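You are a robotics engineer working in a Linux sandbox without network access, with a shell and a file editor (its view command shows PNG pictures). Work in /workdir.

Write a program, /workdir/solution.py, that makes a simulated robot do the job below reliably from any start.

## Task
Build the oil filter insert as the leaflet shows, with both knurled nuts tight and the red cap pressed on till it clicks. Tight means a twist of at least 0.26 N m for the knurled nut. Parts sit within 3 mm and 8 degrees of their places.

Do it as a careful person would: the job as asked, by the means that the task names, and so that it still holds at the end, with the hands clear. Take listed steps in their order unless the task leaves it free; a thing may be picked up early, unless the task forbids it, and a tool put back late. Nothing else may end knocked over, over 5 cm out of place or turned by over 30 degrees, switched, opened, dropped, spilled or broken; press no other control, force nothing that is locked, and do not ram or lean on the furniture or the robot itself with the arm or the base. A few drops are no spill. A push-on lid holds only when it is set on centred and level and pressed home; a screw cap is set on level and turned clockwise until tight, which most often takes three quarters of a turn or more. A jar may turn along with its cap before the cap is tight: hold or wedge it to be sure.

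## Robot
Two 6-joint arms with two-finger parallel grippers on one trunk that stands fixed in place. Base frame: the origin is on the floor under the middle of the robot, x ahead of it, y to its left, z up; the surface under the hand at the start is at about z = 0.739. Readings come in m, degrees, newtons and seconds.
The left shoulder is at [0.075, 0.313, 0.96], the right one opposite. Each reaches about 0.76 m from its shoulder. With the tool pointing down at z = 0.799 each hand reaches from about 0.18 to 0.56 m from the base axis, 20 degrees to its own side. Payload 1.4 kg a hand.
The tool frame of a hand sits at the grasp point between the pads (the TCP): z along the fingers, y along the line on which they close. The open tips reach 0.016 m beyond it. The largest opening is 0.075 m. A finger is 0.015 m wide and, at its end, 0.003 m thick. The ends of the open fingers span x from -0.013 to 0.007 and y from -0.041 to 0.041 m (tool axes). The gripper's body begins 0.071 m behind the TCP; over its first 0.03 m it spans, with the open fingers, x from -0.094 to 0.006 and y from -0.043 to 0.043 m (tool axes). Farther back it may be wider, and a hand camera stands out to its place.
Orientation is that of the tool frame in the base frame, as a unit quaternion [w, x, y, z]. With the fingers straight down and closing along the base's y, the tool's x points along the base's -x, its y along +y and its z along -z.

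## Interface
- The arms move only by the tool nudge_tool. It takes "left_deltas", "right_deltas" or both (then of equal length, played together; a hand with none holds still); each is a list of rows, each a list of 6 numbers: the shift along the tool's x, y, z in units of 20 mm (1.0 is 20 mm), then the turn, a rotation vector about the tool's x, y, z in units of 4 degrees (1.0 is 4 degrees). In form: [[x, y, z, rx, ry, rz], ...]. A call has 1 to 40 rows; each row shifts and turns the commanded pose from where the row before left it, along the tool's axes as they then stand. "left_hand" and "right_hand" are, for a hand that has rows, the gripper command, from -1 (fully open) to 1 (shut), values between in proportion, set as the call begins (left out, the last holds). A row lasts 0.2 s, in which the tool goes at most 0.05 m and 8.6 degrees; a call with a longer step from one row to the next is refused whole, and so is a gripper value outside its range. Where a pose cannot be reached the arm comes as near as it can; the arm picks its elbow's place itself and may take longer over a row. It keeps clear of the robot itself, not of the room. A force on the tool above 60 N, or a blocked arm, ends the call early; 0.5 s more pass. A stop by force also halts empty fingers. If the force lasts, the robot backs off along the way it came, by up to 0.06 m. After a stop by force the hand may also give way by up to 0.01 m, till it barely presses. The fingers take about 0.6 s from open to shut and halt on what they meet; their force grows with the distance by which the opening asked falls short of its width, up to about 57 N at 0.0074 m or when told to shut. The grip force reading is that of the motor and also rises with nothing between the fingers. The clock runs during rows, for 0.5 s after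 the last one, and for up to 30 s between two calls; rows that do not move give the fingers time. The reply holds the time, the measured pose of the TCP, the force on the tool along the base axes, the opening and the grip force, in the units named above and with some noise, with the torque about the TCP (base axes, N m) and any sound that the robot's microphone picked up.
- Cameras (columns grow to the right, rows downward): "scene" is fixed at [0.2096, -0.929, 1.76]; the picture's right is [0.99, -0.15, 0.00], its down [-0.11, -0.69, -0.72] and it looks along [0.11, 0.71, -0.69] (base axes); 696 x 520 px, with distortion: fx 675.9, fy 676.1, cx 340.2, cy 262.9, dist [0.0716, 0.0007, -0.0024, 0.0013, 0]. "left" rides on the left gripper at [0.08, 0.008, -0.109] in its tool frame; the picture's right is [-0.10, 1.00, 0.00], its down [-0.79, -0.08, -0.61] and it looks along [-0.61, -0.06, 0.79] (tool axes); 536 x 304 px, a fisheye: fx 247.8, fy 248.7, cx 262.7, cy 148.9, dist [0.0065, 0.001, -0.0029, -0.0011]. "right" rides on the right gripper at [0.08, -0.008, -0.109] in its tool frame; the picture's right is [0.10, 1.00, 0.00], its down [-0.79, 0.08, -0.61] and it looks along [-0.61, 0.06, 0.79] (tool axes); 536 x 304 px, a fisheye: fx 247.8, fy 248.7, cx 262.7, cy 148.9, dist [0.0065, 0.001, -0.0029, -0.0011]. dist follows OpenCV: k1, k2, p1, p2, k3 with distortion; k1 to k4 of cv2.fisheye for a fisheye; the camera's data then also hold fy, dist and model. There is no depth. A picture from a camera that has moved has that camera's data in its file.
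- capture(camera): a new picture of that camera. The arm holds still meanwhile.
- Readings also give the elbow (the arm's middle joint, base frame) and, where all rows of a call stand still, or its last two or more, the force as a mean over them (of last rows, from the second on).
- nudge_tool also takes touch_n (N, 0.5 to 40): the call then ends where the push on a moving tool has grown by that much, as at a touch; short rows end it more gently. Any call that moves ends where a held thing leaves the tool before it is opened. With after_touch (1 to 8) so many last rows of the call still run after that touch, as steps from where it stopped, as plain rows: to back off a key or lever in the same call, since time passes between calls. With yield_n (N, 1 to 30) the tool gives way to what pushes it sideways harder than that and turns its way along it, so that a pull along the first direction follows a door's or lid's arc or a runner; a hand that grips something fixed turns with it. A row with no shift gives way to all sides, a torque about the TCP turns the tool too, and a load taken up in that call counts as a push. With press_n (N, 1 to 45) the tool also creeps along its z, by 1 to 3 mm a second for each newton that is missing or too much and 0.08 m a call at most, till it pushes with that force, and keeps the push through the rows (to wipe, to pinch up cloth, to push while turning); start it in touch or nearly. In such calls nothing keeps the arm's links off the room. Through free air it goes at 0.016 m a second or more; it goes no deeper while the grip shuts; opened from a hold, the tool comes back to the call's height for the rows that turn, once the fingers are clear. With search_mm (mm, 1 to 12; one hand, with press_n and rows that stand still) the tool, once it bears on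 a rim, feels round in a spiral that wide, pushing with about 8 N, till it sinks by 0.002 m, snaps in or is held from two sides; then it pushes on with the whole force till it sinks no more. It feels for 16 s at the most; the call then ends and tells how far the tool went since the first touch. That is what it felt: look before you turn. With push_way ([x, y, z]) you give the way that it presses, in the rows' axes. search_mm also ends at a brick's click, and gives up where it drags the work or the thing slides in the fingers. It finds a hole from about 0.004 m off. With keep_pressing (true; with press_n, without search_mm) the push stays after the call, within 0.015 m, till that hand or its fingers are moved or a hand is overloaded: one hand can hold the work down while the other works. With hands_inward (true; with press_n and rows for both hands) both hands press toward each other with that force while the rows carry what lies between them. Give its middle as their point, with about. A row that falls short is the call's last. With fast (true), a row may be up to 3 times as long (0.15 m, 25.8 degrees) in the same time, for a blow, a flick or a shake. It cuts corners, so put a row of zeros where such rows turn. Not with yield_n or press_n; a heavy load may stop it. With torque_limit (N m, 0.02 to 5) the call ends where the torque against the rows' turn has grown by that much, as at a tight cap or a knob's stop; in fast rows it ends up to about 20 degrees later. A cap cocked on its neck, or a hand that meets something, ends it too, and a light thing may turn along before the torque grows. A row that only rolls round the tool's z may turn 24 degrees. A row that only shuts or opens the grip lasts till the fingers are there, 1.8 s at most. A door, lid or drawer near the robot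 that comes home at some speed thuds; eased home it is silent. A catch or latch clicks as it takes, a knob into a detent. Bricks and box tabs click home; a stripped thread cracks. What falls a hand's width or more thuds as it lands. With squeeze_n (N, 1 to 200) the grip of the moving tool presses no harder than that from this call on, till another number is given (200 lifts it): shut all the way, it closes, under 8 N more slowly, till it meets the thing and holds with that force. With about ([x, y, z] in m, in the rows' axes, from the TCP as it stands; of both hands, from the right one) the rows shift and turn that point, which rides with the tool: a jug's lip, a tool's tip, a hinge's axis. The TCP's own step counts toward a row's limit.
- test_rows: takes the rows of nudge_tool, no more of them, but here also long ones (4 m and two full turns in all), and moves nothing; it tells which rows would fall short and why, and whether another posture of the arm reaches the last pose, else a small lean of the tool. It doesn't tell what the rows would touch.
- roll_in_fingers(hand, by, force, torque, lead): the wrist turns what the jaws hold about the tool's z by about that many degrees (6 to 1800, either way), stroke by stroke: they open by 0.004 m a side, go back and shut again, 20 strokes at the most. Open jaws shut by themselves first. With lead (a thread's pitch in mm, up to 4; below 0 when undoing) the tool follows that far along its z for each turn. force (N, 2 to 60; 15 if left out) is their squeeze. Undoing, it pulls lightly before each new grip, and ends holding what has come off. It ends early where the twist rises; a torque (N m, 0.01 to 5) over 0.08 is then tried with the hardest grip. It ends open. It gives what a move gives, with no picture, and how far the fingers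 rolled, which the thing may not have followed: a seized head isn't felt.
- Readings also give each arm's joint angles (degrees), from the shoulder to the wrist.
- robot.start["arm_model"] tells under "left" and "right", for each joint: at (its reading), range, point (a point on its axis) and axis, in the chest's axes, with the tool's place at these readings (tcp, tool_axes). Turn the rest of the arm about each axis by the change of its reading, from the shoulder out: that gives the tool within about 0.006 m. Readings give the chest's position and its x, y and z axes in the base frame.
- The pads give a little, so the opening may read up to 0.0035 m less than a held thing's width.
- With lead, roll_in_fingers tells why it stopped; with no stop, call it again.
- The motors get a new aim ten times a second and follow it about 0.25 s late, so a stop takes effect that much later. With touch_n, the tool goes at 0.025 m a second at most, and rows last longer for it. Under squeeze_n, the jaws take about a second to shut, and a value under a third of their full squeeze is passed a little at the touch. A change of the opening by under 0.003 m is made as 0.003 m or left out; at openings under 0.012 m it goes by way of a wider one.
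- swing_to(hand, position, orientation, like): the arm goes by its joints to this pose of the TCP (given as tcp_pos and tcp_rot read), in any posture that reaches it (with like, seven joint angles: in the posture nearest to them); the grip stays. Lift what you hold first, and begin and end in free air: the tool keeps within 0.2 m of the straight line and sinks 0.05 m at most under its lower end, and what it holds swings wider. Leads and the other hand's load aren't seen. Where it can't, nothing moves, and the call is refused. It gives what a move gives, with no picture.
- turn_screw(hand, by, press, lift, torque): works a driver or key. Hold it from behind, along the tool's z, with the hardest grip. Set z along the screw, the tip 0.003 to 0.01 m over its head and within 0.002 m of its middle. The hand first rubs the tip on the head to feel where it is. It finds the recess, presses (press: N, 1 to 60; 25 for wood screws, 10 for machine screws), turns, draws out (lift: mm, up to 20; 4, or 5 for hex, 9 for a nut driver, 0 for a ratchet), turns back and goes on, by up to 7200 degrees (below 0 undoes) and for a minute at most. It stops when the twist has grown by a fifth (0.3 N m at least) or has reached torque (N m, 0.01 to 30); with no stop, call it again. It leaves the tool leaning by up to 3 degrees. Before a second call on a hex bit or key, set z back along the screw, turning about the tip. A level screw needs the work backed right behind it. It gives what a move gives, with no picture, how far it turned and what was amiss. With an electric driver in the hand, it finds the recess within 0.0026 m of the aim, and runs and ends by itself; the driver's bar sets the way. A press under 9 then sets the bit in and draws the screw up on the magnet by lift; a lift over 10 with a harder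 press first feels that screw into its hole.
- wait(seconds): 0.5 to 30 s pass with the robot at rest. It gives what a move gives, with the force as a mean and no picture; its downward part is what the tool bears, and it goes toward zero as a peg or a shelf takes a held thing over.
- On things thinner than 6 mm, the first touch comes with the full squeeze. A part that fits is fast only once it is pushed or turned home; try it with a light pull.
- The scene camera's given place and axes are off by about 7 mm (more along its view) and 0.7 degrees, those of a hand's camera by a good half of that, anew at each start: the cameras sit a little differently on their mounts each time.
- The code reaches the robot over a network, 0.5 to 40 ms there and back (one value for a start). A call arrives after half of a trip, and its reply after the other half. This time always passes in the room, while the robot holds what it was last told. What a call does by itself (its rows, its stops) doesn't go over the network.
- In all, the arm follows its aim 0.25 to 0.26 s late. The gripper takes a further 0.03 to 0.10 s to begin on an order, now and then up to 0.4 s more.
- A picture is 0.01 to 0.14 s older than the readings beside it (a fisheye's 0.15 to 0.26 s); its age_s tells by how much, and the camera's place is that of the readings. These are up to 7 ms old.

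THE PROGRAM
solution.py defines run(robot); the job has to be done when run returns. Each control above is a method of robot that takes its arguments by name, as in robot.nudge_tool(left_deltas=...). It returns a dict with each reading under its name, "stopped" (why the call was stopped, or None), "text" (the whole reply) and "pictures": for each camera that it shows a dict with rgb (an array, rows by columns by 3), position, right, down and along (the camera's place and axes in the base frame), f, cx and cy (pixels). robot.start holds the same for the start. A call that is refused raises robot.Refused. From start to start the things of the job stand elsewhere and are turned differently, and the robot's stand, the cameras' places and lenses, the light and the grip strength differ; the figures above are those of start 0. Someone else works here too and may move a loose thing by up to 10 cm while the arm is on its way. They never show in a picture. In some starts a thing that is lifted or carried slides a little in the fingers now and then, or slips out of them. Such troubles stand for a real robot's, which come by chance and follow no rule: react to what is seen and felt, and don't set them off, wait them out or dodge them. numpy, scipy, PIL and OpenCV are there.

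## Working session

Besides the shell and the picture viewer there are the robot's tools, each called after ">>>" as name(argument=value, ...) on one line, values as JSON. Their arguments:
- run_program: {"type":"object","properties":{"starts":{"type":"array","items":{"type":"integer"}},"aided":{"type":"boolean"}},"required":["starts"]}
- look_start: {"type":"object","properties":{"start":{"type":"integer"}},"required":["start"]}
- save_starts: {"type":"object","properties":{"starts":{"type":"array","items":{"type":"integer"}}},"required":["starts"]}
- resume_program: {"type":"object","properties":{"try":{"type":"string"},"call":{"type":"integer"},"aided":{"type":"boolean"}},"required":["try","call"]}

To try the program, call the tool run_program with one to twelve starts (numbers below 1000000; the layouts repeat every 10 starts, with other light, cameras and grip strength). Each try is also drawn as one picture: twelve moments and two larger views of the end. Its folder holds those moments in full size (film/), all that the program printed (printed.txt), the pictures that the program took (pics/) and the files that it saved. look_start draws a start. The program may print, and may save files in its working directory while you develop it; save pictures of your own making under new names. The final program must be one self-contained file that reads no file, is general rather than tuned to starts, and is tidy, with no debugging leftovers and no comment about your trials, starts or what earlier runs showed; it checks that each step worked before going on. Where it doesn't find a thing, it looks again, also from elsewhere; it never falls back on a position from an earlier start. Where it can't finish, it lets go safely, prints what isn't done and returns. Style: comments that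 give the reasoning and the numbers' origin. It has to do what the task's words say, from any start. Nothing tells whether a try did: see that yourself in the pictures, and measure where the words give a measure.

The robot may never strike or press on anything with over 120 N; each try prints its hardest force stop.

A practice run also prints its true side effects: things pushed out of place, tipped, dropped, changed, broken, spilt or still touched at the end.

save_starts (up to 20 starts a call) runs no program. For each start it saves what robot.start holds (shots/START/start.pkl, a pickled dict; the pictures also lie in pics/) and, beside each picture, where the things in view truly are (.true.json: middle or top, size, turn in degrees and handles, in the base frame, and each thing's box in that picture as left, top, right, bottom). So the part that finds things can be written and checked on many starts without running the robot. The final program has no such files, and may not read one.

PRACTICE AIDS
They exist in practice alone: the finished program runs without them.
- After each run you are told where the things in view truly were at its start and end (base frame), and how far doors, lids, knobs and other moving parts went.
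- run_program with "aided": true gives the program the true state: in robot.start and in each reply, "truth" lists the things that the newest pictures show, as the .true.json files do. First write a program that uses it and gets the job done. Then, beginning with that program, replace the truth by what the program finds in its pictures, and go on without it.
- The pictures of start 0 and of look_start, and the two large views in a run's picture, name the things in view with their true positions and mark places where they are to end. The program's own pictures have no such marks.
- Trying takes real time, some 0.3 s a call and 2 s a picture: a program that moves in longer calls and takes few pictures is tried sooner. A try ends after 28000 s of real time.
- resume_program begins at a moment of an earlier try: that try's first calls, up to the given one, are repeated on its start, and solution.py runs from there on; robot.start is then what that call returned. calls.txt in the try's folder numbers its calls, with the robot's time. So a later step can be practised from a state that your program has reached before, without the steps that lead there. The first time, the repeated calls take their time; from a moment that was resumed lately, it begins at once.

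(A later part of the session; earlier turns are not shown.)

View /workdir/tmp/m0.png

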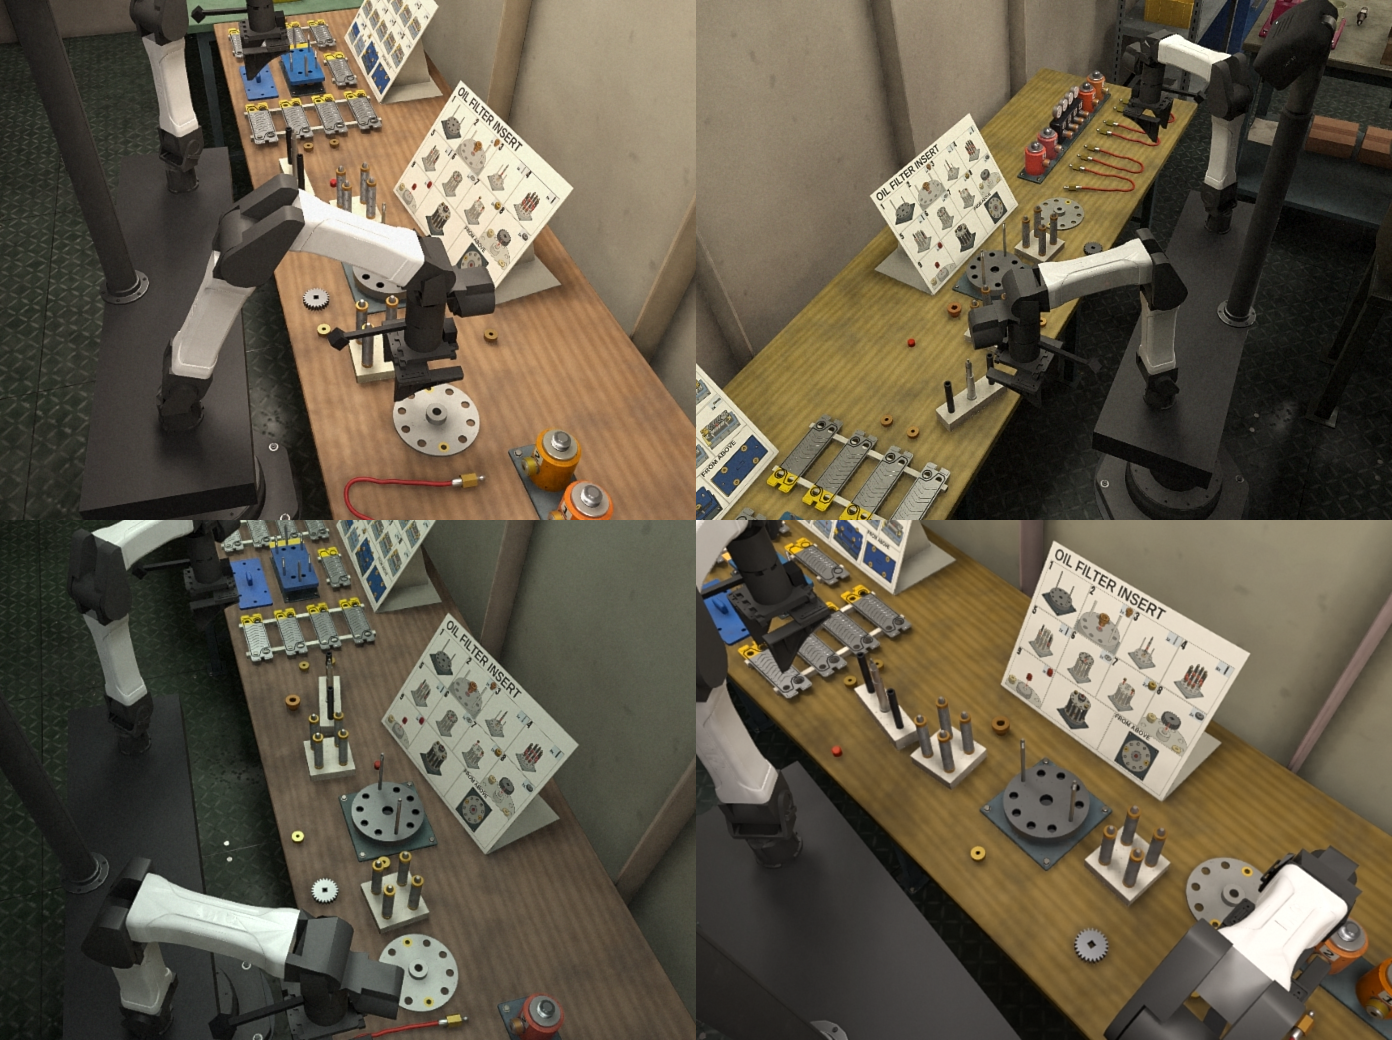

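View /workdir/tmp/m1.png

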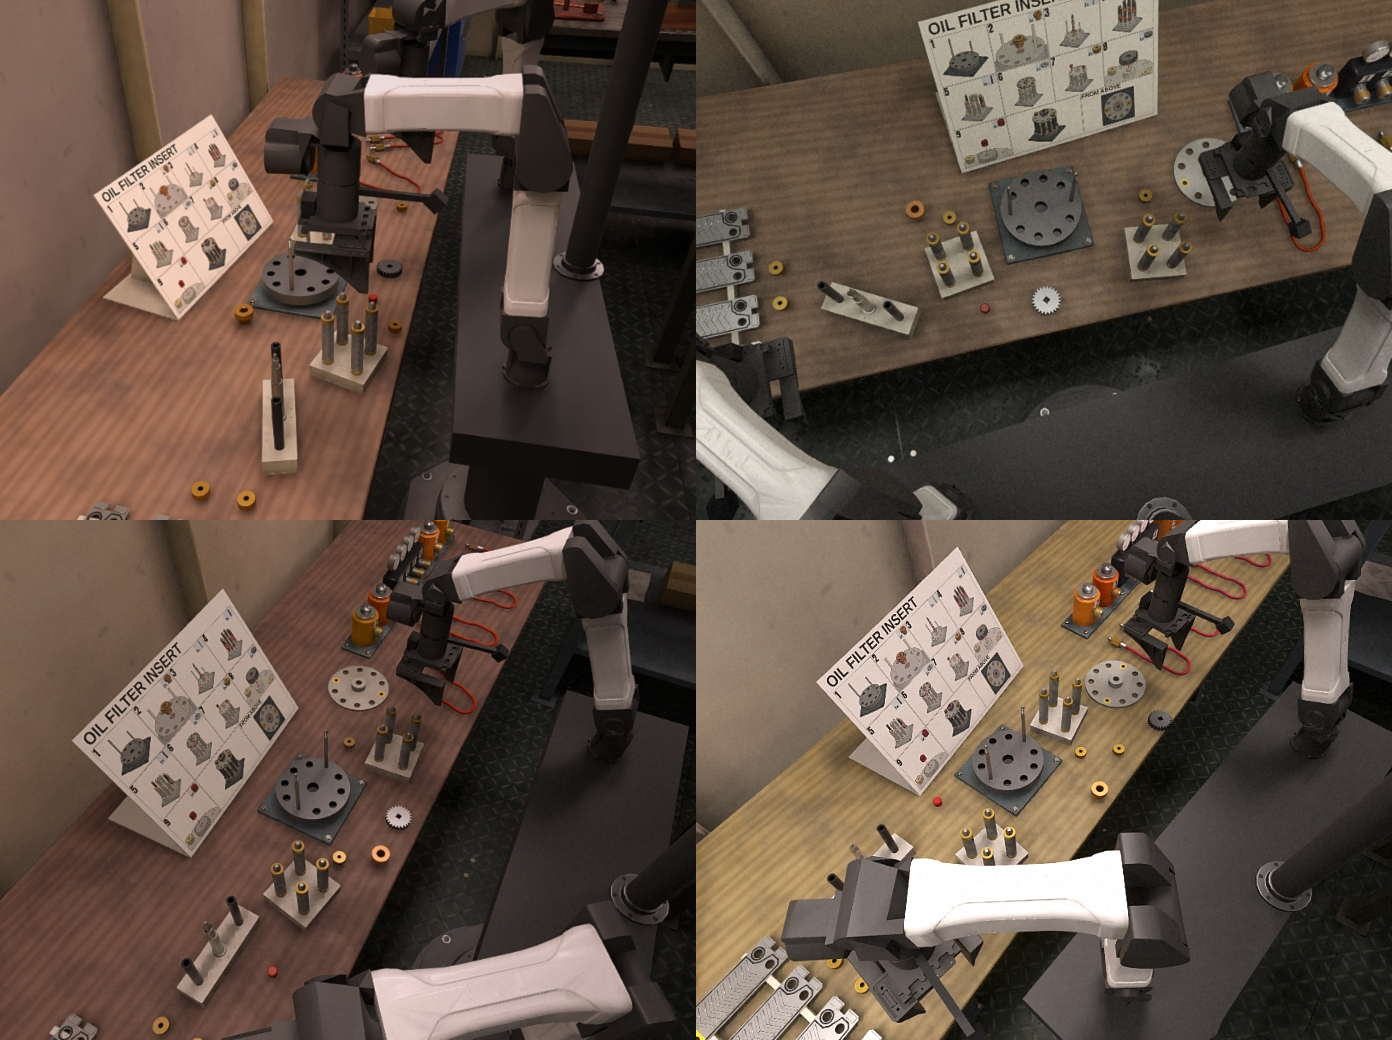

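View /workdir/tmp/m2.png

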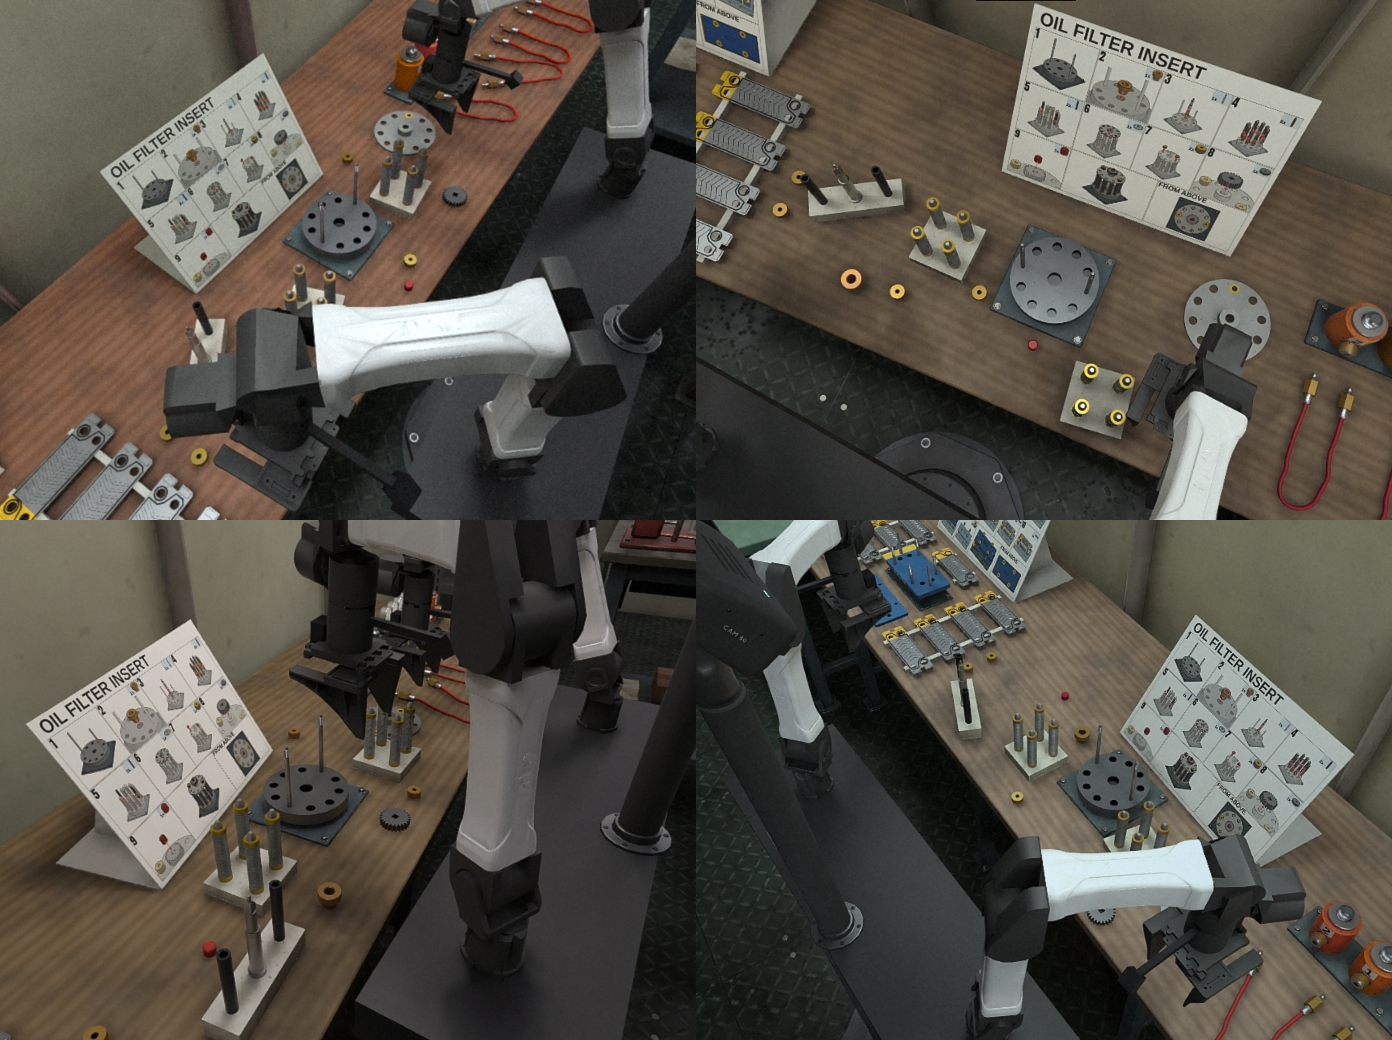

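```bash
cd /workdir; python3 -c "
import pickle, numpy as np, cv2
d=pickle.load(open(f'shots/9/start.pkl','rb'))
im=d['pictures']['scene']['rgb'][:,:,::-1]
src=np.float32([[338,4],[626,101],[535,255],[306,171]])
W,H=1400,1000
M=cv2.getPerspectiveTransform(src,np.float32([[0,0],[W,0],[W,H],[0,H]]))
cv2.imwrite('tmp/leaf.png',cv2.warpPerspective(im,M,(W,H),flags=cv2.INTER_LANCZOS4))
"
python3 - <<'E'
import json,glob
for s in range(20):
    seen={}
    for c in ['scene','left','right']:
        d=json.load(open(f'/workdir/shots/{s}/pics/000_{c}.true.json'))
        for t in d['things']:
            seen[(t['name'],tuple(t['centre']))]=t
    print('---',s)
    for k,t in sorted(seen.items()):
        if t['name']=='filter candle' and s>1: continue
        print(t['name'],t['centre'],t['size'],t['yaw'],t['tilt'],t['foot_top_z'],{a:b for a,b in t.items() if a not in('name','centre','size','yaw','tilt','foot_top_z','box')})
E
```

```text
--- 0
bronze bush [0.312, 0.239, 0.754] [0.036, 0.036, 0.029] -147.0 0 [0.739, 0.768] {}
distance tube [0.312, 0.464, 0.821] [0.016, 0.016, 0.1] -84.0 0 [0.771, 0.872] {}
distance tube [0.324, 0.348, 0.821] [0.016, 0.016, 0.1] -84.0 0 [0.771, 0.872] {}
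drive shaft [0.318, 0.406, 0.826] [0.024, 0.024, 0.161] -84.0 0 [0.745, 0.906] {}
filter candle [0.38, -0.123, 0.811] [0.022, 0.022, 0.127] -89.0 0 [0.747, 0.874] {}
filter candle [0.381, -0.179, 0.811] [0.022, 0.022, 0.127] -89.0 0 [0.747, 0.874] {}
filter candle [0.41, 0.287, 0.811] [0.022, 0.022, 0.127] -86.0 0 [0.747, 0.874] {}
filter candle [0.414, 0.231, 0.811] [0.022, 0.022, 0.127] -86.0 0 [0.747, 0.874] {}
filter candle [0.436, -0.122, 0.811] [0.022, 0.022, 0.127] -89.0 0 [0.747, 0.874] {}
filter candle [0.437, -0.178, 0.811] [0.022, 0.022, 0.127] -89.0 0 [0.747, 0.874] {}
filter candle [0.465, 0.291, 0.811] [0.022, 0.022, 0.127] -86.0 0 [0.747, 0.874] {}
filter candle [0.47, 0.235, 0.811] [0.022, 0.022, 0.127] -86.0 0 [0.747, 0.874] {}
gear wheel [0.312, 0.013, 0.746] [0.054, 0.054, 0.014] 176.0 0 [0.739, 0.753] {}
knurled nut [0.315, -0.076, 0.747] [0.026, 0.026, 0.016] -8.0 0 [0.739, 0.755] {}
retaining cap [0.409, 0.397, 0.747] [0.018, 0.018, 0.015] -70.0 0 [0.739, 0.754] {}
top plate [0.48, -0.3, 0.75] [0.15, 0.15, 0.022] -93.0 0 [0.739, 0.761] {}
--- 1
bronze bush [0.631, 0.158, 0.749] [0.036, 0.036, 0.029] -132.0 0 [0.734, 0.763] {}
distance tube [0.439, 0.34, 0.816] [0.016, 0.016, 0.1] -116.0 0 [0.766, 0.866] {}
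distance tube [0.491, 0.444, 0.816] [0.016, 0.016, 0.1] -116.0 0 [0.766, 0.866] {}
drive shaft [0.465, 0.392, 0.82] [0.024, 0.024, 0.161] -116.0 0 [0.74, 0.901] {}
filter candle [0.484, 0.153, 0.806] [0.022, 0.022, 0.127] -94.0 0 [0.742, 0.869] {}
filter candle [0.485, -0.177, 0.806] [0.022, 0.022, 0.127] -103.0 0 [0.742, 0.869] {}
filter candle [0.487, 0.209, 0.806] [0.022, 0.022, 0.127] -94.0 0 [0.742, 0.869] {}
filter candle [0.498, -0.122, 0.806] [0.022, 0.022, 0.127] -103.0 0 [0.742, 0.869] {}
filter candle [0.54, -0.19, 0.806] [0.022, 0.022, 0.127] -103.0 0 [0.742, 0.869] {}
filter candle [0.54, 0.149, 0.806] [0.022, 0.022, 0.127] -94.0 0 [0.742, 0.869] {}
filter candle [0.543, 0.205, 0.806] [0.022, 0.022, 0.127] -94.0 0 [0.742, 0.869] {}
filter candle [0.552, -0.135, 0.806] [0.022, 0.022, 0.127] -103.0 0 [0.742, 0.869] {}
gear wheel [0.376, -0.211, 0.741] [0.054, 0.054, 0.014] -92.0 0 [0.734, 0.748] {}
knurled nut [0.408, 0.106, 0.742] [0.026, 0.026, 0.016] -160.0 0 [0.734, 0.75] {}
retaining cap [0.686, 0.289, 0.742] [0.018, 0.018, 0.015] 158.0 0 [0.734, 0.749] {}
top plate [0.524, -0.329, 0.745] [0.15, 0.15, 0.022] -96.0 0 [0.734, 0.756] {}
--- 2
bronze bush [0.426, 0.449, 0.747] [0.036, 0.036, 0.029] -129.0 0 [0.733, 0.762] {}
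distance tube [0.504, 0.367, 0.815] [0.016, 0.016, 0.1] -101.0 0 [0.765, 0.865] {}
distance tube [0.525, 0.481, 0.815] [0.016, 0.016, 0.1] -101.0 0 [0.765, 0.865] {}
drive shaft [0.514, 0.424, 0.819] [0.024, 0.024, 0.161] -101.0 0 [0.739, 0.9] {}
gear wheel [0.393, -0.076, 0.74] [0.054, 0.054, 0.014] 79.0 0 [0.733, 0.747] {}
knurled nut [0.527, -0.04, 0.741] [0.026, 0.026, 0.016] 82.0 0 [0.733, 0.749] {}
retaining cap [0.583, 0.219, 0.74] [0.018, 0.018, 0.015] 79.0 0 [0.733, 0.748] {}
top plate [0.529, -0.278, 0.744] [0.15, 0.15, 0.022] -88.0 0 [0.733, 0.755] {}
--- 3
bronze bush [0.527, 0.344, 0.745] [0.036, 0.036, 0.029] 39.0 0 [0.731, 0.76] {}
distance tube [0.368, 0.463, 0.813] [0.016, 0.016, 0.1] -94.0 0 [0.763, 0.863] {}
distance tube [0.377, 0.578, 0.813] [0.016, 0.016, 0.1] -94.0 0 [0.763, 0.863] {}
drive shaft [0.372, 0.52, 0.817] [0.024, 0.024, 0.161] -94.0 0 [0.737, 0.897] {}
gear wheel [0.355, -0.099, 0.738] [0.054, 0.054, 0.014] -98.0 0 [0.731, 0.745] {}
knurled nut [0.426, -0.25, 0.739] [0.026, 0.026, 0.016] -118.0 0 [0.731, 0.747] {}
retaining cap [0.247, 0.508, 0.738] [0.018, 0.018, 0.015] -43.0 0 [0.731, 0.746] {}
top plate [0.593, -0.191, 0.742] [0.15, 0.15, 0.022] 13.0 0 [0.731, 0.753] {}
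--- 4
bronze bush [0.561, 0.118, 0.75] [0.036, 0.036, 0.029] -82.0 0 [0.736, 0.765] {}
distance tube [0.415, 0.426, 0.818] [0.016, 0.016, 0.1] -75.0 0 [0.768, 0.868] {}
distance tube [0.444, 0.314, 0.818] [0.016, 0.016, 0.1] -75.0 0 [0.768, 0.868] {}
drive shaft [0.43, 0.37, 0.822] [0.024, 0.024, 0.161] -75.0 0 [0.742, 0.903] {}
gear wheel [0.305, -0.095, 0.743] [0.054, 0.054, 0.014] -133.0 0 [0.736, 0.75] {}
knurled nut [0.303, -0.349, 0.744] [0.026, 0.026, 0.016] 39.0 0 [0.736, 0.752] {}
retaining cap [0.326, 0.014, 0.743] [0.018, 0.018, 0.015] -164.0 0 [0.736, 0.751] {}
top plate [0.439, -0.354, 0.747] [0.15, 0.15, 0.022] -99.0 0 [0.736, 0.758] {}
--- 5
bronze bush [0.608, 0.251, 0.752] [0.036, 0.036, 0.029] -173.0 0 [0.737, 0.766] {}
distance tube [0.408, 0.326, 0.819] [0.016, 0.016, 0.1] -123.0 0 [0.769, 0.869] {}
distance tube [0.472, 0.423, 0.819] [0.016, 0.016, 0.1] -123.0 0 [0.769, 0.869] {}
drive shaft [0.44, 0.374, 0.823] [0.024, 0.024, 0.161] -123.0 0 [0.743, 0.904] {}
gear wheel [0.367, 0.057, 0.744] [0.054, 0.054, 0.014] 125.0 0 [0.737, 0.751] {}
knurled nut [0.578, 0.191, 0.745] [0.026, 0.026, 0.016] 106.0 0 [0.737, 0.753] {}
retaining cap [0.385, 0.173, 0.745] [0.018, 0.018, 0.015] -123.0 0 [0.737, 0.752] {}
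top plate [0.529, -0.34, 0.748] [0.15, 0.15, 0.022] 98.0 0 [0.737, 0.759] {}
--- 6
bronze bush [0.383, 0.063, 0.752] [0.036, 0.036, 0.029] -48.0 0 [0.737, 0.766] {}
distance tube [0.559, 0.302, 0.82] [0.016, 0.016, 0.1] -94.0 0 [0.769, 0.87] {}
distance tube [0.567, 0.418, 0.82] [0.016, 0.016, 0.1] -94.0 0 [0.769, 0.87] {}
drive shaft [0.563, 0.36, 0.824] [0.024, 0.024, 0.161] -94.0 0 [0.743, 0.904] {}
gear wheel [0.385, -0.041, 0.744] [0.054, 0.054, 0.014] -11.0 0 [0.737, 0.751] {}
knurled nut [0.456, 0.099, 0.745] [0.026, 0.026, 0.016] 171.0 0 [0.737, 0.753] {}
retaining cap [0.467, 0.347, 0.745] [0.018, 0.018, 0.015] -15.0 0 [0.737, 0.752] {}
top plate [0.616, -0.349, 0.748] [0.15, 0.15, 0.022] 3.0 0 [0.737, 0.759] {}
--- 7
bronze bush [0.33, 0.011, 0.758] [0.036, 0.036, 0.029] 0.0 0 [0.743, 0.772] {}
distance tube [0.535, 0.511, 0.825] [0.016, 0.016, 0.1] -84.0 0 [0.775, 0.876] {}
distance tube [0.547, 0.396, 0.825] [0.016, 0.016, 0.1] -84.0 0 [0.775, 0.876] {}
drive shaft [0.541, 0.454, 0.83] [0.024, 0.024, 0.161] -84.0 0 [0.749, 0.91] {}
gear wheel [0.347, -0.24, 0.75] [0.054, 0.054, 0.014] 151.0 0 [0.743, 0.757] {}
knurled nut [0.427, -0.043, 0.751] [0.026, 0.026, 0.016] 101.0 0 [0.743, 0.759] {}
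retaining cap [0.577, 0.26, 0.751] [0.018, 0.018, 0.015] 59.0 0 [0.743, 0.758] {}
top plate [0.496, -0.264, 0.754] [0.15, 0.15, 0.022] 108.0 0 [0.743, 0.765] {}
--- 8
bronze bush [0.427, 0.379, 0.753] [0.036, 0.036, 0.029] 179.0 0 [0.738, 0.767] {}
distance tube [0.525, 0.437, 0.821] [0.016, 0.016, 0.1] -58.0 0 [0.77, 0.871] {}
distance tube [0.587, 0.338, 0.821] [0.016, 0.016, 0.1] -58.0 0 [0.77, 0.871] {}
drive shaft [0.556, 0.388, 0.825] [0.024, 0.024, 0.161] -58.0 0 [0.744, 0.905] {}
gear wheel [0.339, -0.216, 0.745] [0.054, 0.054, 0.014] 96.0 0 [0.738, 0.752] {}
knurled nut [0.345, -0.008, 0.746] [0.026, 0.026, 0.016] 63.0 0 [0.738, 0.754] {}
retaining cap [0.321, 0.046, 0.746] [0.018, 0.018, 0.015] 51.0 0 [0.738, 0.753] {}
top plate [0.53, -0.344, 0.749] [0.15, 0.15, 0.022] -73.0 0 [0.738, 0.76] {}
--- 9
bronze bush [0.394, 0.274, 0.755] [0.036, 0.036, 0.029] -54.0 0 [0.74, 0.769] {}
distance tube [0.493, 0.395, 0.823] [0.016, 0.016, 0.1] -54.0 0 [0.772, 0.873] {}
distance tube [0.561, 0.302, 0.823] [0.016, 0.016, 0.1] -54.0 0 [0.772, 0.873] {}
drive shaft [0.527, 0.349, 0.827] [0.024, 0.024, 0.161] -54.0 0 [0.746, 0.907] {}
gear wheel [0.503, -0.373, 0.747] [0.054, 0.054, 0.014] -107.0 0 [0.74, 0.754] {}
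knurled nut [0.482, 0.067, 0.748] [0.026, 0.026, 0.016] -161.0 0 [0.74, 0.756] {}
retaining cap [0.446, -0.061, 0.748] [0.018, 0.018, 0.015] -177.0 0 [0.74, 0.755] {}
top plate [0.648, -0.341, 0.751] [0.15, 0.15, 0.022] -169.0 0 [0.74, 0.762] {}
--- 10
bronze bush [0.312, 0.239, 0.754] [0.036, 0.036, 0.029] -147.0 0 [0.739, 0.768] {}
distance tube [0.312, 0.464, 0.821] [0.016, 0.016, 0.1] -84.0 0 [0.771, 0.872] {}
distance tube [0.324, 0.348, 0.821] [0.016, 0.016, 0.1] -84.0 0 [0.771, 0.872] {}
drive shaft [0.318, 0.406, 0.826] [0.024, 0.024, 0.161] -84.0 0 [0.745, 0.906] {}
gear wheel [0.312, 0.013, 0.746] [0.054, 0.054, 0.014] 176.0 0 [0.739, 0.753] {}
knurled nut [0.315, -0.076, 0.747] [0.026, 0.026, 0.016] -8.0 0 [0.739, 0.755] {}
retaining cap [0.409, 0.397, 0.747] [0.018, 0.018, 0.015] -70.0 0 [0.739, 0.754] {}
top plate [0.48, -0.3, 0.75] [0.15, 0.15, 0.022] -93.0 0 [0.739, 0.761] {}
--- 11
bronze bush [0.631, 0.158, 0.749] [0.036, 0.036, 0.029] -132.0 0 [0.734, 0.763] {}
distance tube [0.439, 0.34, 0.816] [0.016, 0.016, 0.1] -116.0 0 [0.766, 0.866] {}
distance tube [0.491, 0.444, 0.816] [0.016, 0.016, 0.1] -116.0 0 [0.766, 0.866] {}
drive shaft [0.465, 0.392, 0.82] [0.024, 0.024, 0.161] -116.0 0 [0.74, 0.901] {}
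gear wheel [0.376, -0.211, 0.741] [0.054, 0.054, 0.014] -92.0 0 [0.734, 0.748] {}
knurled nut [0.408, 0.106, 0.742] [0.026, 0.026, 0.016] -160.0 0 [0.734, 0.75] {}
retaining cap [0.686, 0.289, 0.742] [0.018, 0.018, 0.015] 158.0 0 [0.734, 0.749] {}
top plate [0.524, -0.329, 0.745] [0.15, 0.15, 0.022] -96.0 0 [0.734, 0.756] {}
--- 12
bronze bush [0.426, 0.449, 0.747] [0.036, 0.036, 0.029] -129.0 0 [0.733, 0.762] {}
distance tube [0.503, 0.367, 0.815] [0.016, 0.016, 0.1] -101.0 0 [0.765, 0.865] {}
distance tube [0.525, 0.481, 0.815] [0.016, 0.016, 0.1] -101.0 0 [0.765, 0.865] {}
drive shaft [0.514, 0.424, 0.819] [0.024, 0.024, 0.161] -101.0 0 [0.739, 0.9] {}
gear wheel [0.393, -0.076, 0.74] [0.054, 0.054, 0.014] 79.0 0 [0.733, 0.747] {}
knurled nut [0.527, -0.04, 0.741] [0.026, 0.026, 0.016] 82.0 0 [0.733, 0.749] {}
retaining cap [0.583, 0.219, 0.74] [0.018, 0.018, 0.015] 79.0 0 [0.733, 0.748] {}
top plate [0.529, -0.278, 0.744] [0.15, 0.15, 0.022] -88.0 0 [0.733, 0.755] {}
--- 13
bronze bush [0.527, 0.344, 0.745] [0.036, 0.036, 0.029] 39.0 0 [0.731, 0.76] {}
distance tube [0.368, 0.463, 0.813] [0.016, 0.016, 0.1] -94.0 0 [0.763, 0.863] {}
distance tube [0.377, 0.578, 0.813] [0.016, 0.016, 0.1] -94.0 0 [0.763, 0.863] {}
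drive shaft [0.372, 0.52, 0.817] [0.024, 0.024, 0.161] -94.0 0 [0.737, 0.897] {}
gear wheel [0.355, -0.099, 0.738] [0.054, 0.054, 0.014] -98.0 0 [0.731, 0.745] {}
knurled nut [0.426, -0.25, 0.739] [0.026, 0.026, 0.016] -118.0 0 [0.731, 0.747] {}
retaining cap [0.247, 0.508, 0.738] [0.018, 0.018, 0.015] -43.0 0 [0.731, 0.746] {}
top plate [0.593, -0.191, 0.742] [0.15, 0.15, 0.022] 13.0 0 [0.731, 0.753] {}
--- 14
bronze bush [0.561, 0.118, 0.75] [0.036, 0.036, 0.029] -82.0 0 [0.736, 0.765] {}
distance tube [0.415, 0.426, 0.818] [0.016, 0.016, 0.1] -75.0 0 [0.768, 0.868] {}
distance tube [0.444, 0.314, 0.818] [0.016, 0.016, 0.1] -75.0 0 [0.768, 0.868] {}
drive shaft [0.43, 0.37, 0.822] [0.024, 0.024, 0.161] -75.0 0 [0.742, 0.903] {}
gear wheel [0.305, -0.095, 0.743] [0.054, 0.054, 0.014] -133.0 0 [0.736, 0.75] {}
knurled nut [0.303, -0.349, 0.744] [0.026, 0.026, 0.016] 39.0 0 [0.736, 0.752] {}
retaining cap [0.326, 0.014, 0.743] [0.018, 0.018, 0.015] -164.0 0 [0.736, 0.751] {}
top plate [0.439, -0.354, 0.747] [0.15, 0.15, 0.022] -99.0 0 [0.736, 0.758] {}
--- 15
bronze bush [0.608, 0.251, 0.752] [0.036, 0.036, 0.029] -173.0 0 [0.737, 0.766] {}
distance tube [0.408, 0.326, 0.819] [0.016, 0.016, 0.1] -123.0 0 [0.769, 0.869] {}
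distance tube [0.472, 0.423, 0.819] [0.016, 0.016, 0.1] -123.0 0 [0.769, 0.869] {}
drive shaft [0.44, 0.374, 0.823] [0.024, 0.024, 0.161] -123.0 0 [0.743, 0.904] {}
gear wheel [0.367, 0.057, 0.744] [0.054, 0.054, 0.014] 125.0 0 [0.737, 0.751] {}
knurled nut [0.578, 0.191, 0.745] [0.026, 0.026, 0.016] 106.0 0 [0.737, 0.753] {}
retaining cap [0.385, 0.173, 0.745] [0.018, 0.018, 0.015] -123.0 0 [0.737, 0.752] {}
top plate [0.529, -0.34, 0.748] [0.15, 0.15, 0.022] 98.0 0 [0.737, 0.759] {}
--- 16
bronze bush [0.383, 0.063, 0.752] [0.036, 0.036, 0.029] -48.0 0 [0.737, 0.766] {}
distance tube [0.559, 0.302, 0.82] [0.016, 0.016, 0.1] -94.0 0 [0.769, 0.87] {}
distance tube [0.567, 0.418, 0.82] [0.016, 0.016, 0.1] -94.0 0 [0.769, 0.87] {}
drive shaft [0.563, 0.36, 0.824] [0.024, 0.024, 0.161] -94.0 0 [0.743, 0.904] {}
gear wheel [0.385, -0.041, 0.744] [0.054, 0.054, 0.014] -11.0 0 [0.737, 0.751] {}
knurled nut [0.456, 0.099, 0.745] [0.026, 0.026, 0.016] 171.0 0 [0.737, 0.753] {}
retaining cap [0.467, 0.347, 0.745] [0.018, 0.018, 0.015] -15.0 0 [0.737, 0.752] {}
top plate [0.616, -0.35, 0.748] [0.15, 0.15, 0.022] 3.0 0 [0.737, 0.759] {}
--- 17
bronze bush [0.33, 0.011, 0.758] [0.036, 0.036, 0.029] 0.0 0 [0.743, 0.772] {}
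distance tube [0.535, 0.511, 0.825] [0.016, 0.016, 0.1] -84.0 0 [0.775, 0.876] {}
distance tube [0.547, 0.396, 0.825] [0.016, 0.016, 0.1] -84.0 0 [0.775, 0.876] {}
drive shaft [0.541, 0.454, 0.83] [0.024, 0.024, 0.161] -84.0 0 [0.749, 0.91] {}
gear wheel [0.347, -0.24, 0.75] [0.054, 0.054, 0.014] 151.0 0 [0.743, 0.757] {}
knurled nut [0.427, -0.043, 0.751] [0.026, 0.026, 0.016] 101.0 0 [0.743, 0.759] {}
retaining cap [0.577, 0.26, 0.751] [0.018, 0.018, 0.015] 59.0 0 [0.743, 0.758] {}
top plate [0.496, -0.264, 0.754] [0.15, 0.15, 0.022] 108.0 0 [0.743, 0.765] {}
--- 18
bronze bush [0.427, 0.379, 0.753] [0.036, 0.036, 0.029] 179.0 0 [0.738, 0.767] {}
distance tube [0.525, 0.437, 0.821] [0.016, 0.016, 0.1] -58.0 0 [0.77, 0.871] {}
distance tube [0.587, 0.338, 0.821] [0.016, 0.016, 0.1] -58.0 0 [0.77, 0.871] {}
drive shaft [0.556, 0.388, 0.825] [0.024, 0.024, 0.161] -58.0 0 [0.744, 0.905] {}
gear wheel [0.339, -0.216, 0.745] [0.054, 0.054, 0.014] 96.0 0 [0.738, 0.752] {}
knurled nut [0.345, -0.008, 0.746] [0.026, 0.026, 0.016] 63.0 0 [0.738, 0.754] {}
retaining cap [0.321, 0.046, 0.746] [0.018, 0.018, 0.015] 51.0 0 [0.738, 0.753] {}
top plate [0.53, -0.344, 0.749] [0.15, 0.15, 0.022] -73.0 0 [0.738, 0.76] {}
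--- 19
bronze bush [0.394, 0.274, 0.755] [0.036, 0.036, 0.029] -54.0 0 [0.74, 0.769] {}
distance tube [0.493, 0.395, 0.823] [0.016, 0.016, 0.1] -54.0 0 [0.772, 0.873] {}
distance tube [0.561, 0.302, 0.823] [0.016, 0.016, 0.1] -54.0 0 [0.772, 0.873] {}
drive shaft [0.527, 0.348, 0.827] [0.024, 0.024, 0.161] -54.0 0 [0.746, 0.907] {}
gear wheel [0.503, -0.373, 0.747] [0.054, 0.054, 0.014] -107.0 0 [0.74, 0.754] {}
knurled nut [0.482, 0.067, 0.748] [0.026, 0.026, 0.016] -161.0 0 [0.74, 0.756] {}
retaining cap [0.446, -0.061, 0.748] [0.018, 0.018, 0.015] -177.0 0 [0.74, 0.755] {}
top plate [0.648, -0.341, 0.751] [0.15, 0.15, 0.022] -169.0 0 [0.74, 0.762] {}
```

View /workdir/tmp/leaf.png

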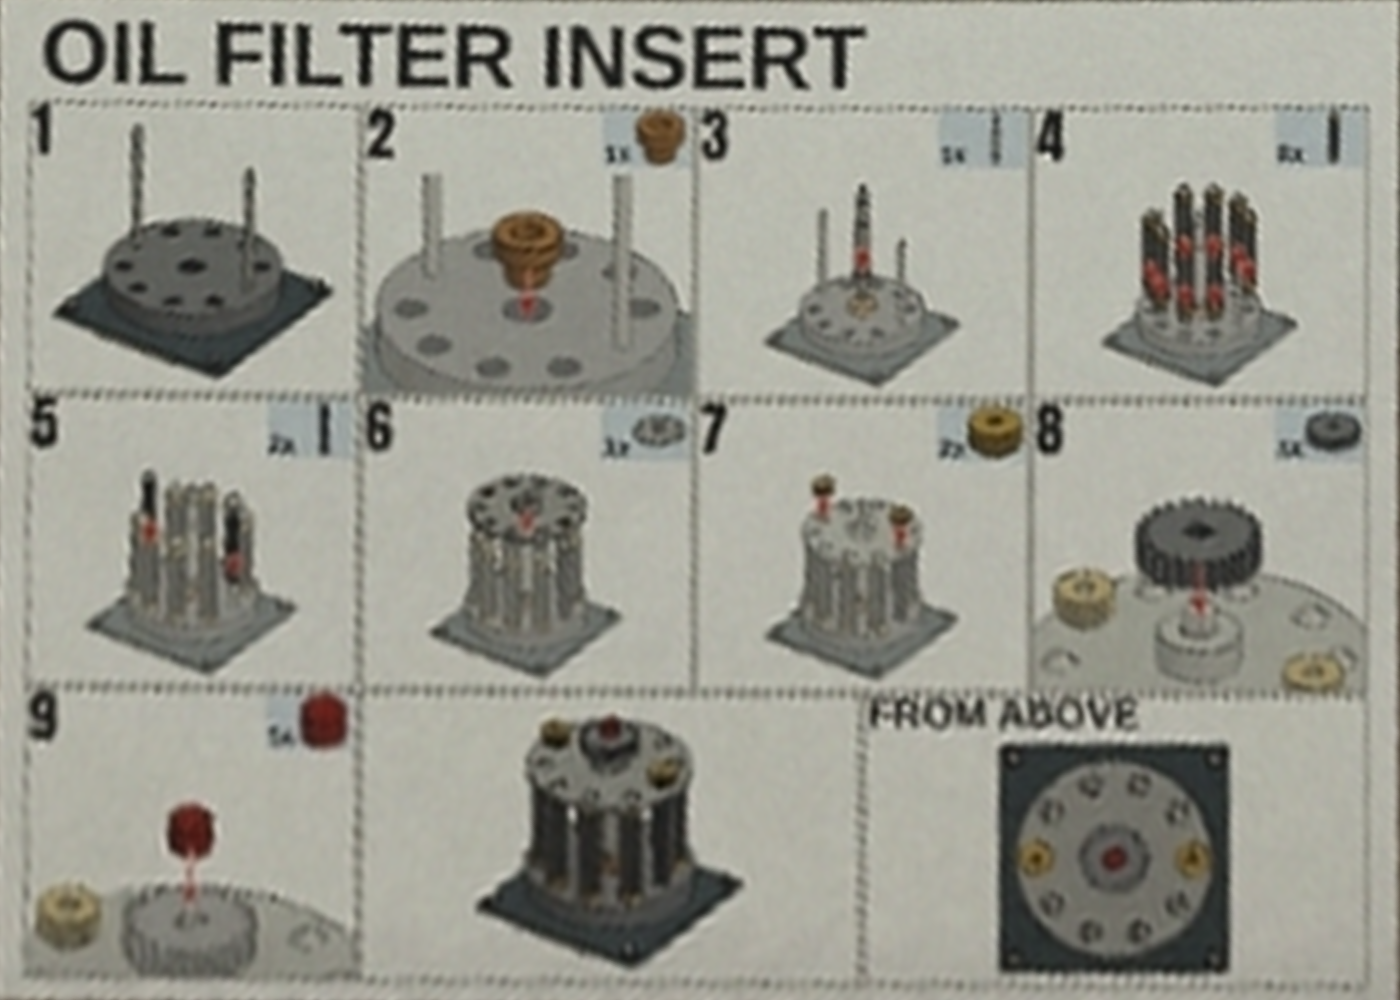

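```bash
cd /workdir; cat > solution.py <<'E'
import numpy as np, time, pickle
from scipy.spatial.transform import Rotation as Rot
def q2R(q): return Rot.from_quat([q[1],q[2],q[3],q[0]]).as_matrix()
DOWN=np.diag([-1.,1,-1])
def run(robot):
    print(dir(robot))
    print(robot.start.keys())
    print(robot.start.get('truth'))
    cmd={h:(np.array(robot.start[h+'_tcp_pos']),q2R(robot.start[h+'_tcp_rot'])) for h in('left','right')}
    def go(h,p,R=DOWN,**k):
        p0,R0=cmd[h]; p=np.array(p,float)
        rv=Rot.from_matrix(R0.T@R).as_rotvec()
        n=int(max(1,np.ceil(np.linalg.norm(p-p0)/0.03),np.ceil(np.degrees(np.linalg.norm(rv))/6)))
        rows=[];Rc=R0
        for i in range(n):
            rows.append(list(Rc.T@(p-p0)/n/0.02)+list(np.degrees(rv)/n/4))
            Rc=Rc@Rot.from_rotvec(rv/n).as_matrix()
        t=time.time()
        r=robot.nudge_tool(**{h+'_deltas':rows},**k)
        cmd[h]=(p,R)
        print('go',h,p,'->',r[h+'_tcp_pos'],r[h+'_tcp_rot'],r[h+'_joint angles'],r[h+'_ft_force'],r['stopped'],list(r.get('pictures',{}).keys()),round(time.time()-t,2))
        return r
    r=go('right',[0.3967,-0.3,1.0])
    print(r['text']); print(r.keys())
    r=go('right',[0.40,-0.0,1.0])
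    t=time.time();c=robot.capture(camera='right');print(time.time()-t);print(c['text'],c.keys())
    print(c.get('truth'))
    r=go('right',[0.46,0.05,0.96])
    c=robot.capture(camera='right')
    r=go('right',[0.46,0.05,1.0],DOWN@Rot.from_euler('y',-25,degrees=True).as_matrix())
    c=robot.capture(camera='right')
    r=go('right',[0.46,0.05,1.0],DOWN@Rot.from_euler('y',25,degrees=True).as_matrix())
    c=robot.capture(camera='right')
    r=go('right',[0.40,-0.3,1.0])
    c=robot.capture(camera='scene')
    print(robot.test_rows(right_deltas=[[0,0,-1,0,0,0]]*10))
E
```

```text
(no output)
```

>>> run_program(starts=[0], aided=true)

```text
start 0: the program ran to its end; ended at 10 s after 12 calls; force stops 0; side effects: none; picture: runs/003_start0/film.png
truly, at the start (base frame, m): filter candle middle [0.41, 0.287, 0.811], turned -86.0 degrees; filter candle middle [0.465, 0.291, 0.811], turned -86.0 degrees; filter candle middle [0.414, 0.231, 0.811], turned -86.0 degrees; filter candle middle [0.47, 0.235, 0.811], turned -86.0 degrees; filter candle middle [0.38, -0.123, 0.811], turned -89.0 degrees; filter candle middle [0.436, -0.122, 0.811], turned -89.0 degrees; filter candle middle [0.381, -0.179, 0.811], turned -89.0 degrees; filter candle middle [0.437, -0.178, 0.811], turned -89.0 degrees; distance tube middle [0.312, 0.464, 0.821], turned -84.0 degrees; distance tube middle [0.324, 0.348, 0.821], turned -84.0 degrees; bronze bush middle [0.312, 0.239, 0.754], turned -147.0 degrees; drive shaft middle [0.318, 0.406, 0.826], turned -84.0 degrees; top plate middle [0.48, -0.3, 0.75], turned -93.0 degrees; gear wheel middle [0.312, 0.013, 0.746], turned 176.0 degrees; retaining cap middle [0.409, 0.397, 0.747], turned -70.0 degrees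; knurled nut middle [0.315, -0.076, 0.747], turned -8.0 degrees
truly, at the end (base frame, m): filter candle middle [0.41, 0.287, 0.811], turned -86.0 degrees; filter candle middle [0.465, 0.291, 0.811], turned -86.0 degrees; filter candle middle [0.414, 0.231, 0.811], turned -86.0 degrees; filter candle middle [0.47, 0.235, 0.811], turned -86.0 degrees; filter candle middle [0.38, -0.123, 0.811], turned -89.0 degrees; filter candle middle [0.436, -0.122, 0.811], turned -89.0 degrees; filter candle middle [0.381, -0.179, 0.811], turned -89.0 degrees; filter candle middle [0.437, -0.178, 0.811], turned -89.0 degrees; distance tube middle [0.312, 0.464, 0.821], turned -84.0 degrees; distance tube middle [0.324, 0.348, 0.821], turned -84.0 degrees; bronze bush middle [0.312, 0.239, 0.754], turned -147.0 degrees; drive shaft middle [0.318, 0.406, 0.826], turned -84.0 degrees; top plate middle [0.48, -0.3, 0.75], turned -93.0 degrees; gear wheel middle [0.312, 0.013, 0.746], turned 176.0 degrees; retaining cap middle [0.409, 0.397, 0.747], turned -70.0 degrees; knurled nut middle [0.315, -0.076, 0.747], turned -8.0 degrees
0.006 m and 0.0 degrees; no clear posture reaches the last pose from here; it does with the tool turned by [-13.0, 0.0, -8.0] degrees about the base axes)', 'truth': [{'name': 'filter candle', 'centre': [0.41, 0.287, 0.811], 'size': [0.022, 0.022, 0.127], 'yaw': -86.0, 'tilt': 0, 'foot_top_z': [0.747, 0.874]}, {'name': 'filter candle', 'centre': [0.465, 0.291, 0.811], 'size': [0.022, 0.022, 0.127], 'yaw': -86.0, 'tilt': 0, 'foot_top_z': [0.747, 0.874]}, {'name': 'filter candle', 'centre': [0.414, 0.231, 0.811], 'size': [0.022, 0.022, 0.127], 'yaw': -86.0, 'tilt': 0, 'foot_top_z': [0.747, 0.874]}, {'name': 'filter candle', 'centre': [0.47, 0.235, 0.811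], 'size': [0.022, 0.022, 0.127], 'yaw': -86.0, 'tilt': 0, 'foot_top_z': [0.747, 0.874]}, {'name': 'filter candle', 'centre': [0.38, -0.123, 0.811], 'size': [0.022, 0.022, 0.127], 'yaw': -89.0, 'tilt': 0, 'foot_top_z': [0.747, 0.874]}, {'name': 'filter candle', 'centre': [0.436, -0.122, 0.811], 'size': [0.022, 0.022, 0.127], 'yaw': -89.0, 'tilt': 0, 'foot_top_z': [0.747, 0.874]}, {'name': 'filter candle', 'centre': [0.381, -0.179, 0.811], 'size': [0.022, 0.022, 0.127], 'yaw': -89.0, 'tilt': 0, 'foot_top_z': [0.747, 0.874]}, {'name': 'filter candle', 'centre': [0.437, -0.178, 0.811], 'size': [0.022, 0.022, 0.127], 'yaw': -89.0, 'tilt': 0, 'foot_top_z': [0.747, 0.874]}, {'name': 'distance tube', 'centre': [0.312, 0.464, 0.821], 'size': [0.016, 0.016, 0.1], 'yaw': -84.0, 'tilt': 0, 'foot_top_z': [0.771, 0.872]}, {'name': 'distance tube', 'centre': [0.324, 0.348, 0.821], 'size': [0.016, 0.016, 0.1], 'yaw': -84.0, 'tilt': 0, 'foot_top_z': [0.771, 0.872]}, {'name': 'bronze bush', 'centre': [0.312, 0.239, 0.754], 'size': [0.036, 0.036, 0.029], 'yaw': -147.0, 'tilt': 0, 'foot_top_z': [0.739, 0.768]}, {'name': 'drive shaft', 'centre': [0.318, 0.406, 0.826], 'size': [0.024, 0.024, 0.161], 'yaw': -84.0, 'tilt': 0, 'foot_top_z': [0.745, 0.906]}, {'name': 'top plate', 'centre': [0.48, -0.3, 0.75], 'size': [0.15, 0.15, 0.022], 'yaw': -93.0, 'tilt': 0, 'foot_top_z': [0.739, 0.761]}, {'name': 'gear wheel', 'centre': [0.312, 0.013, 0.746], 'size': [0.054, 0.054, 0.014], 'yaw': 176.0, 'tilt': 0, 'foot_top_z': [0.739, 0.753]}, {'name': 'retaining cap', 'centre': [0.409, 0.397, 0.747], 'size': [0.018, 0.018, 0.015], 'yaw': -70.0, 'tilt': 0, 'foot_top_z': [0.739, 0.754]}, {'name': 'knurled nut', 'centre': [0.315, -0.076, 0.747], 'size': [0.026, 0.026, 0.016], 'yaw': -8.0, 'tilt': 0, 'foot_top_z':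 [0.739, 0.755]}], 'pictures': {}}
```

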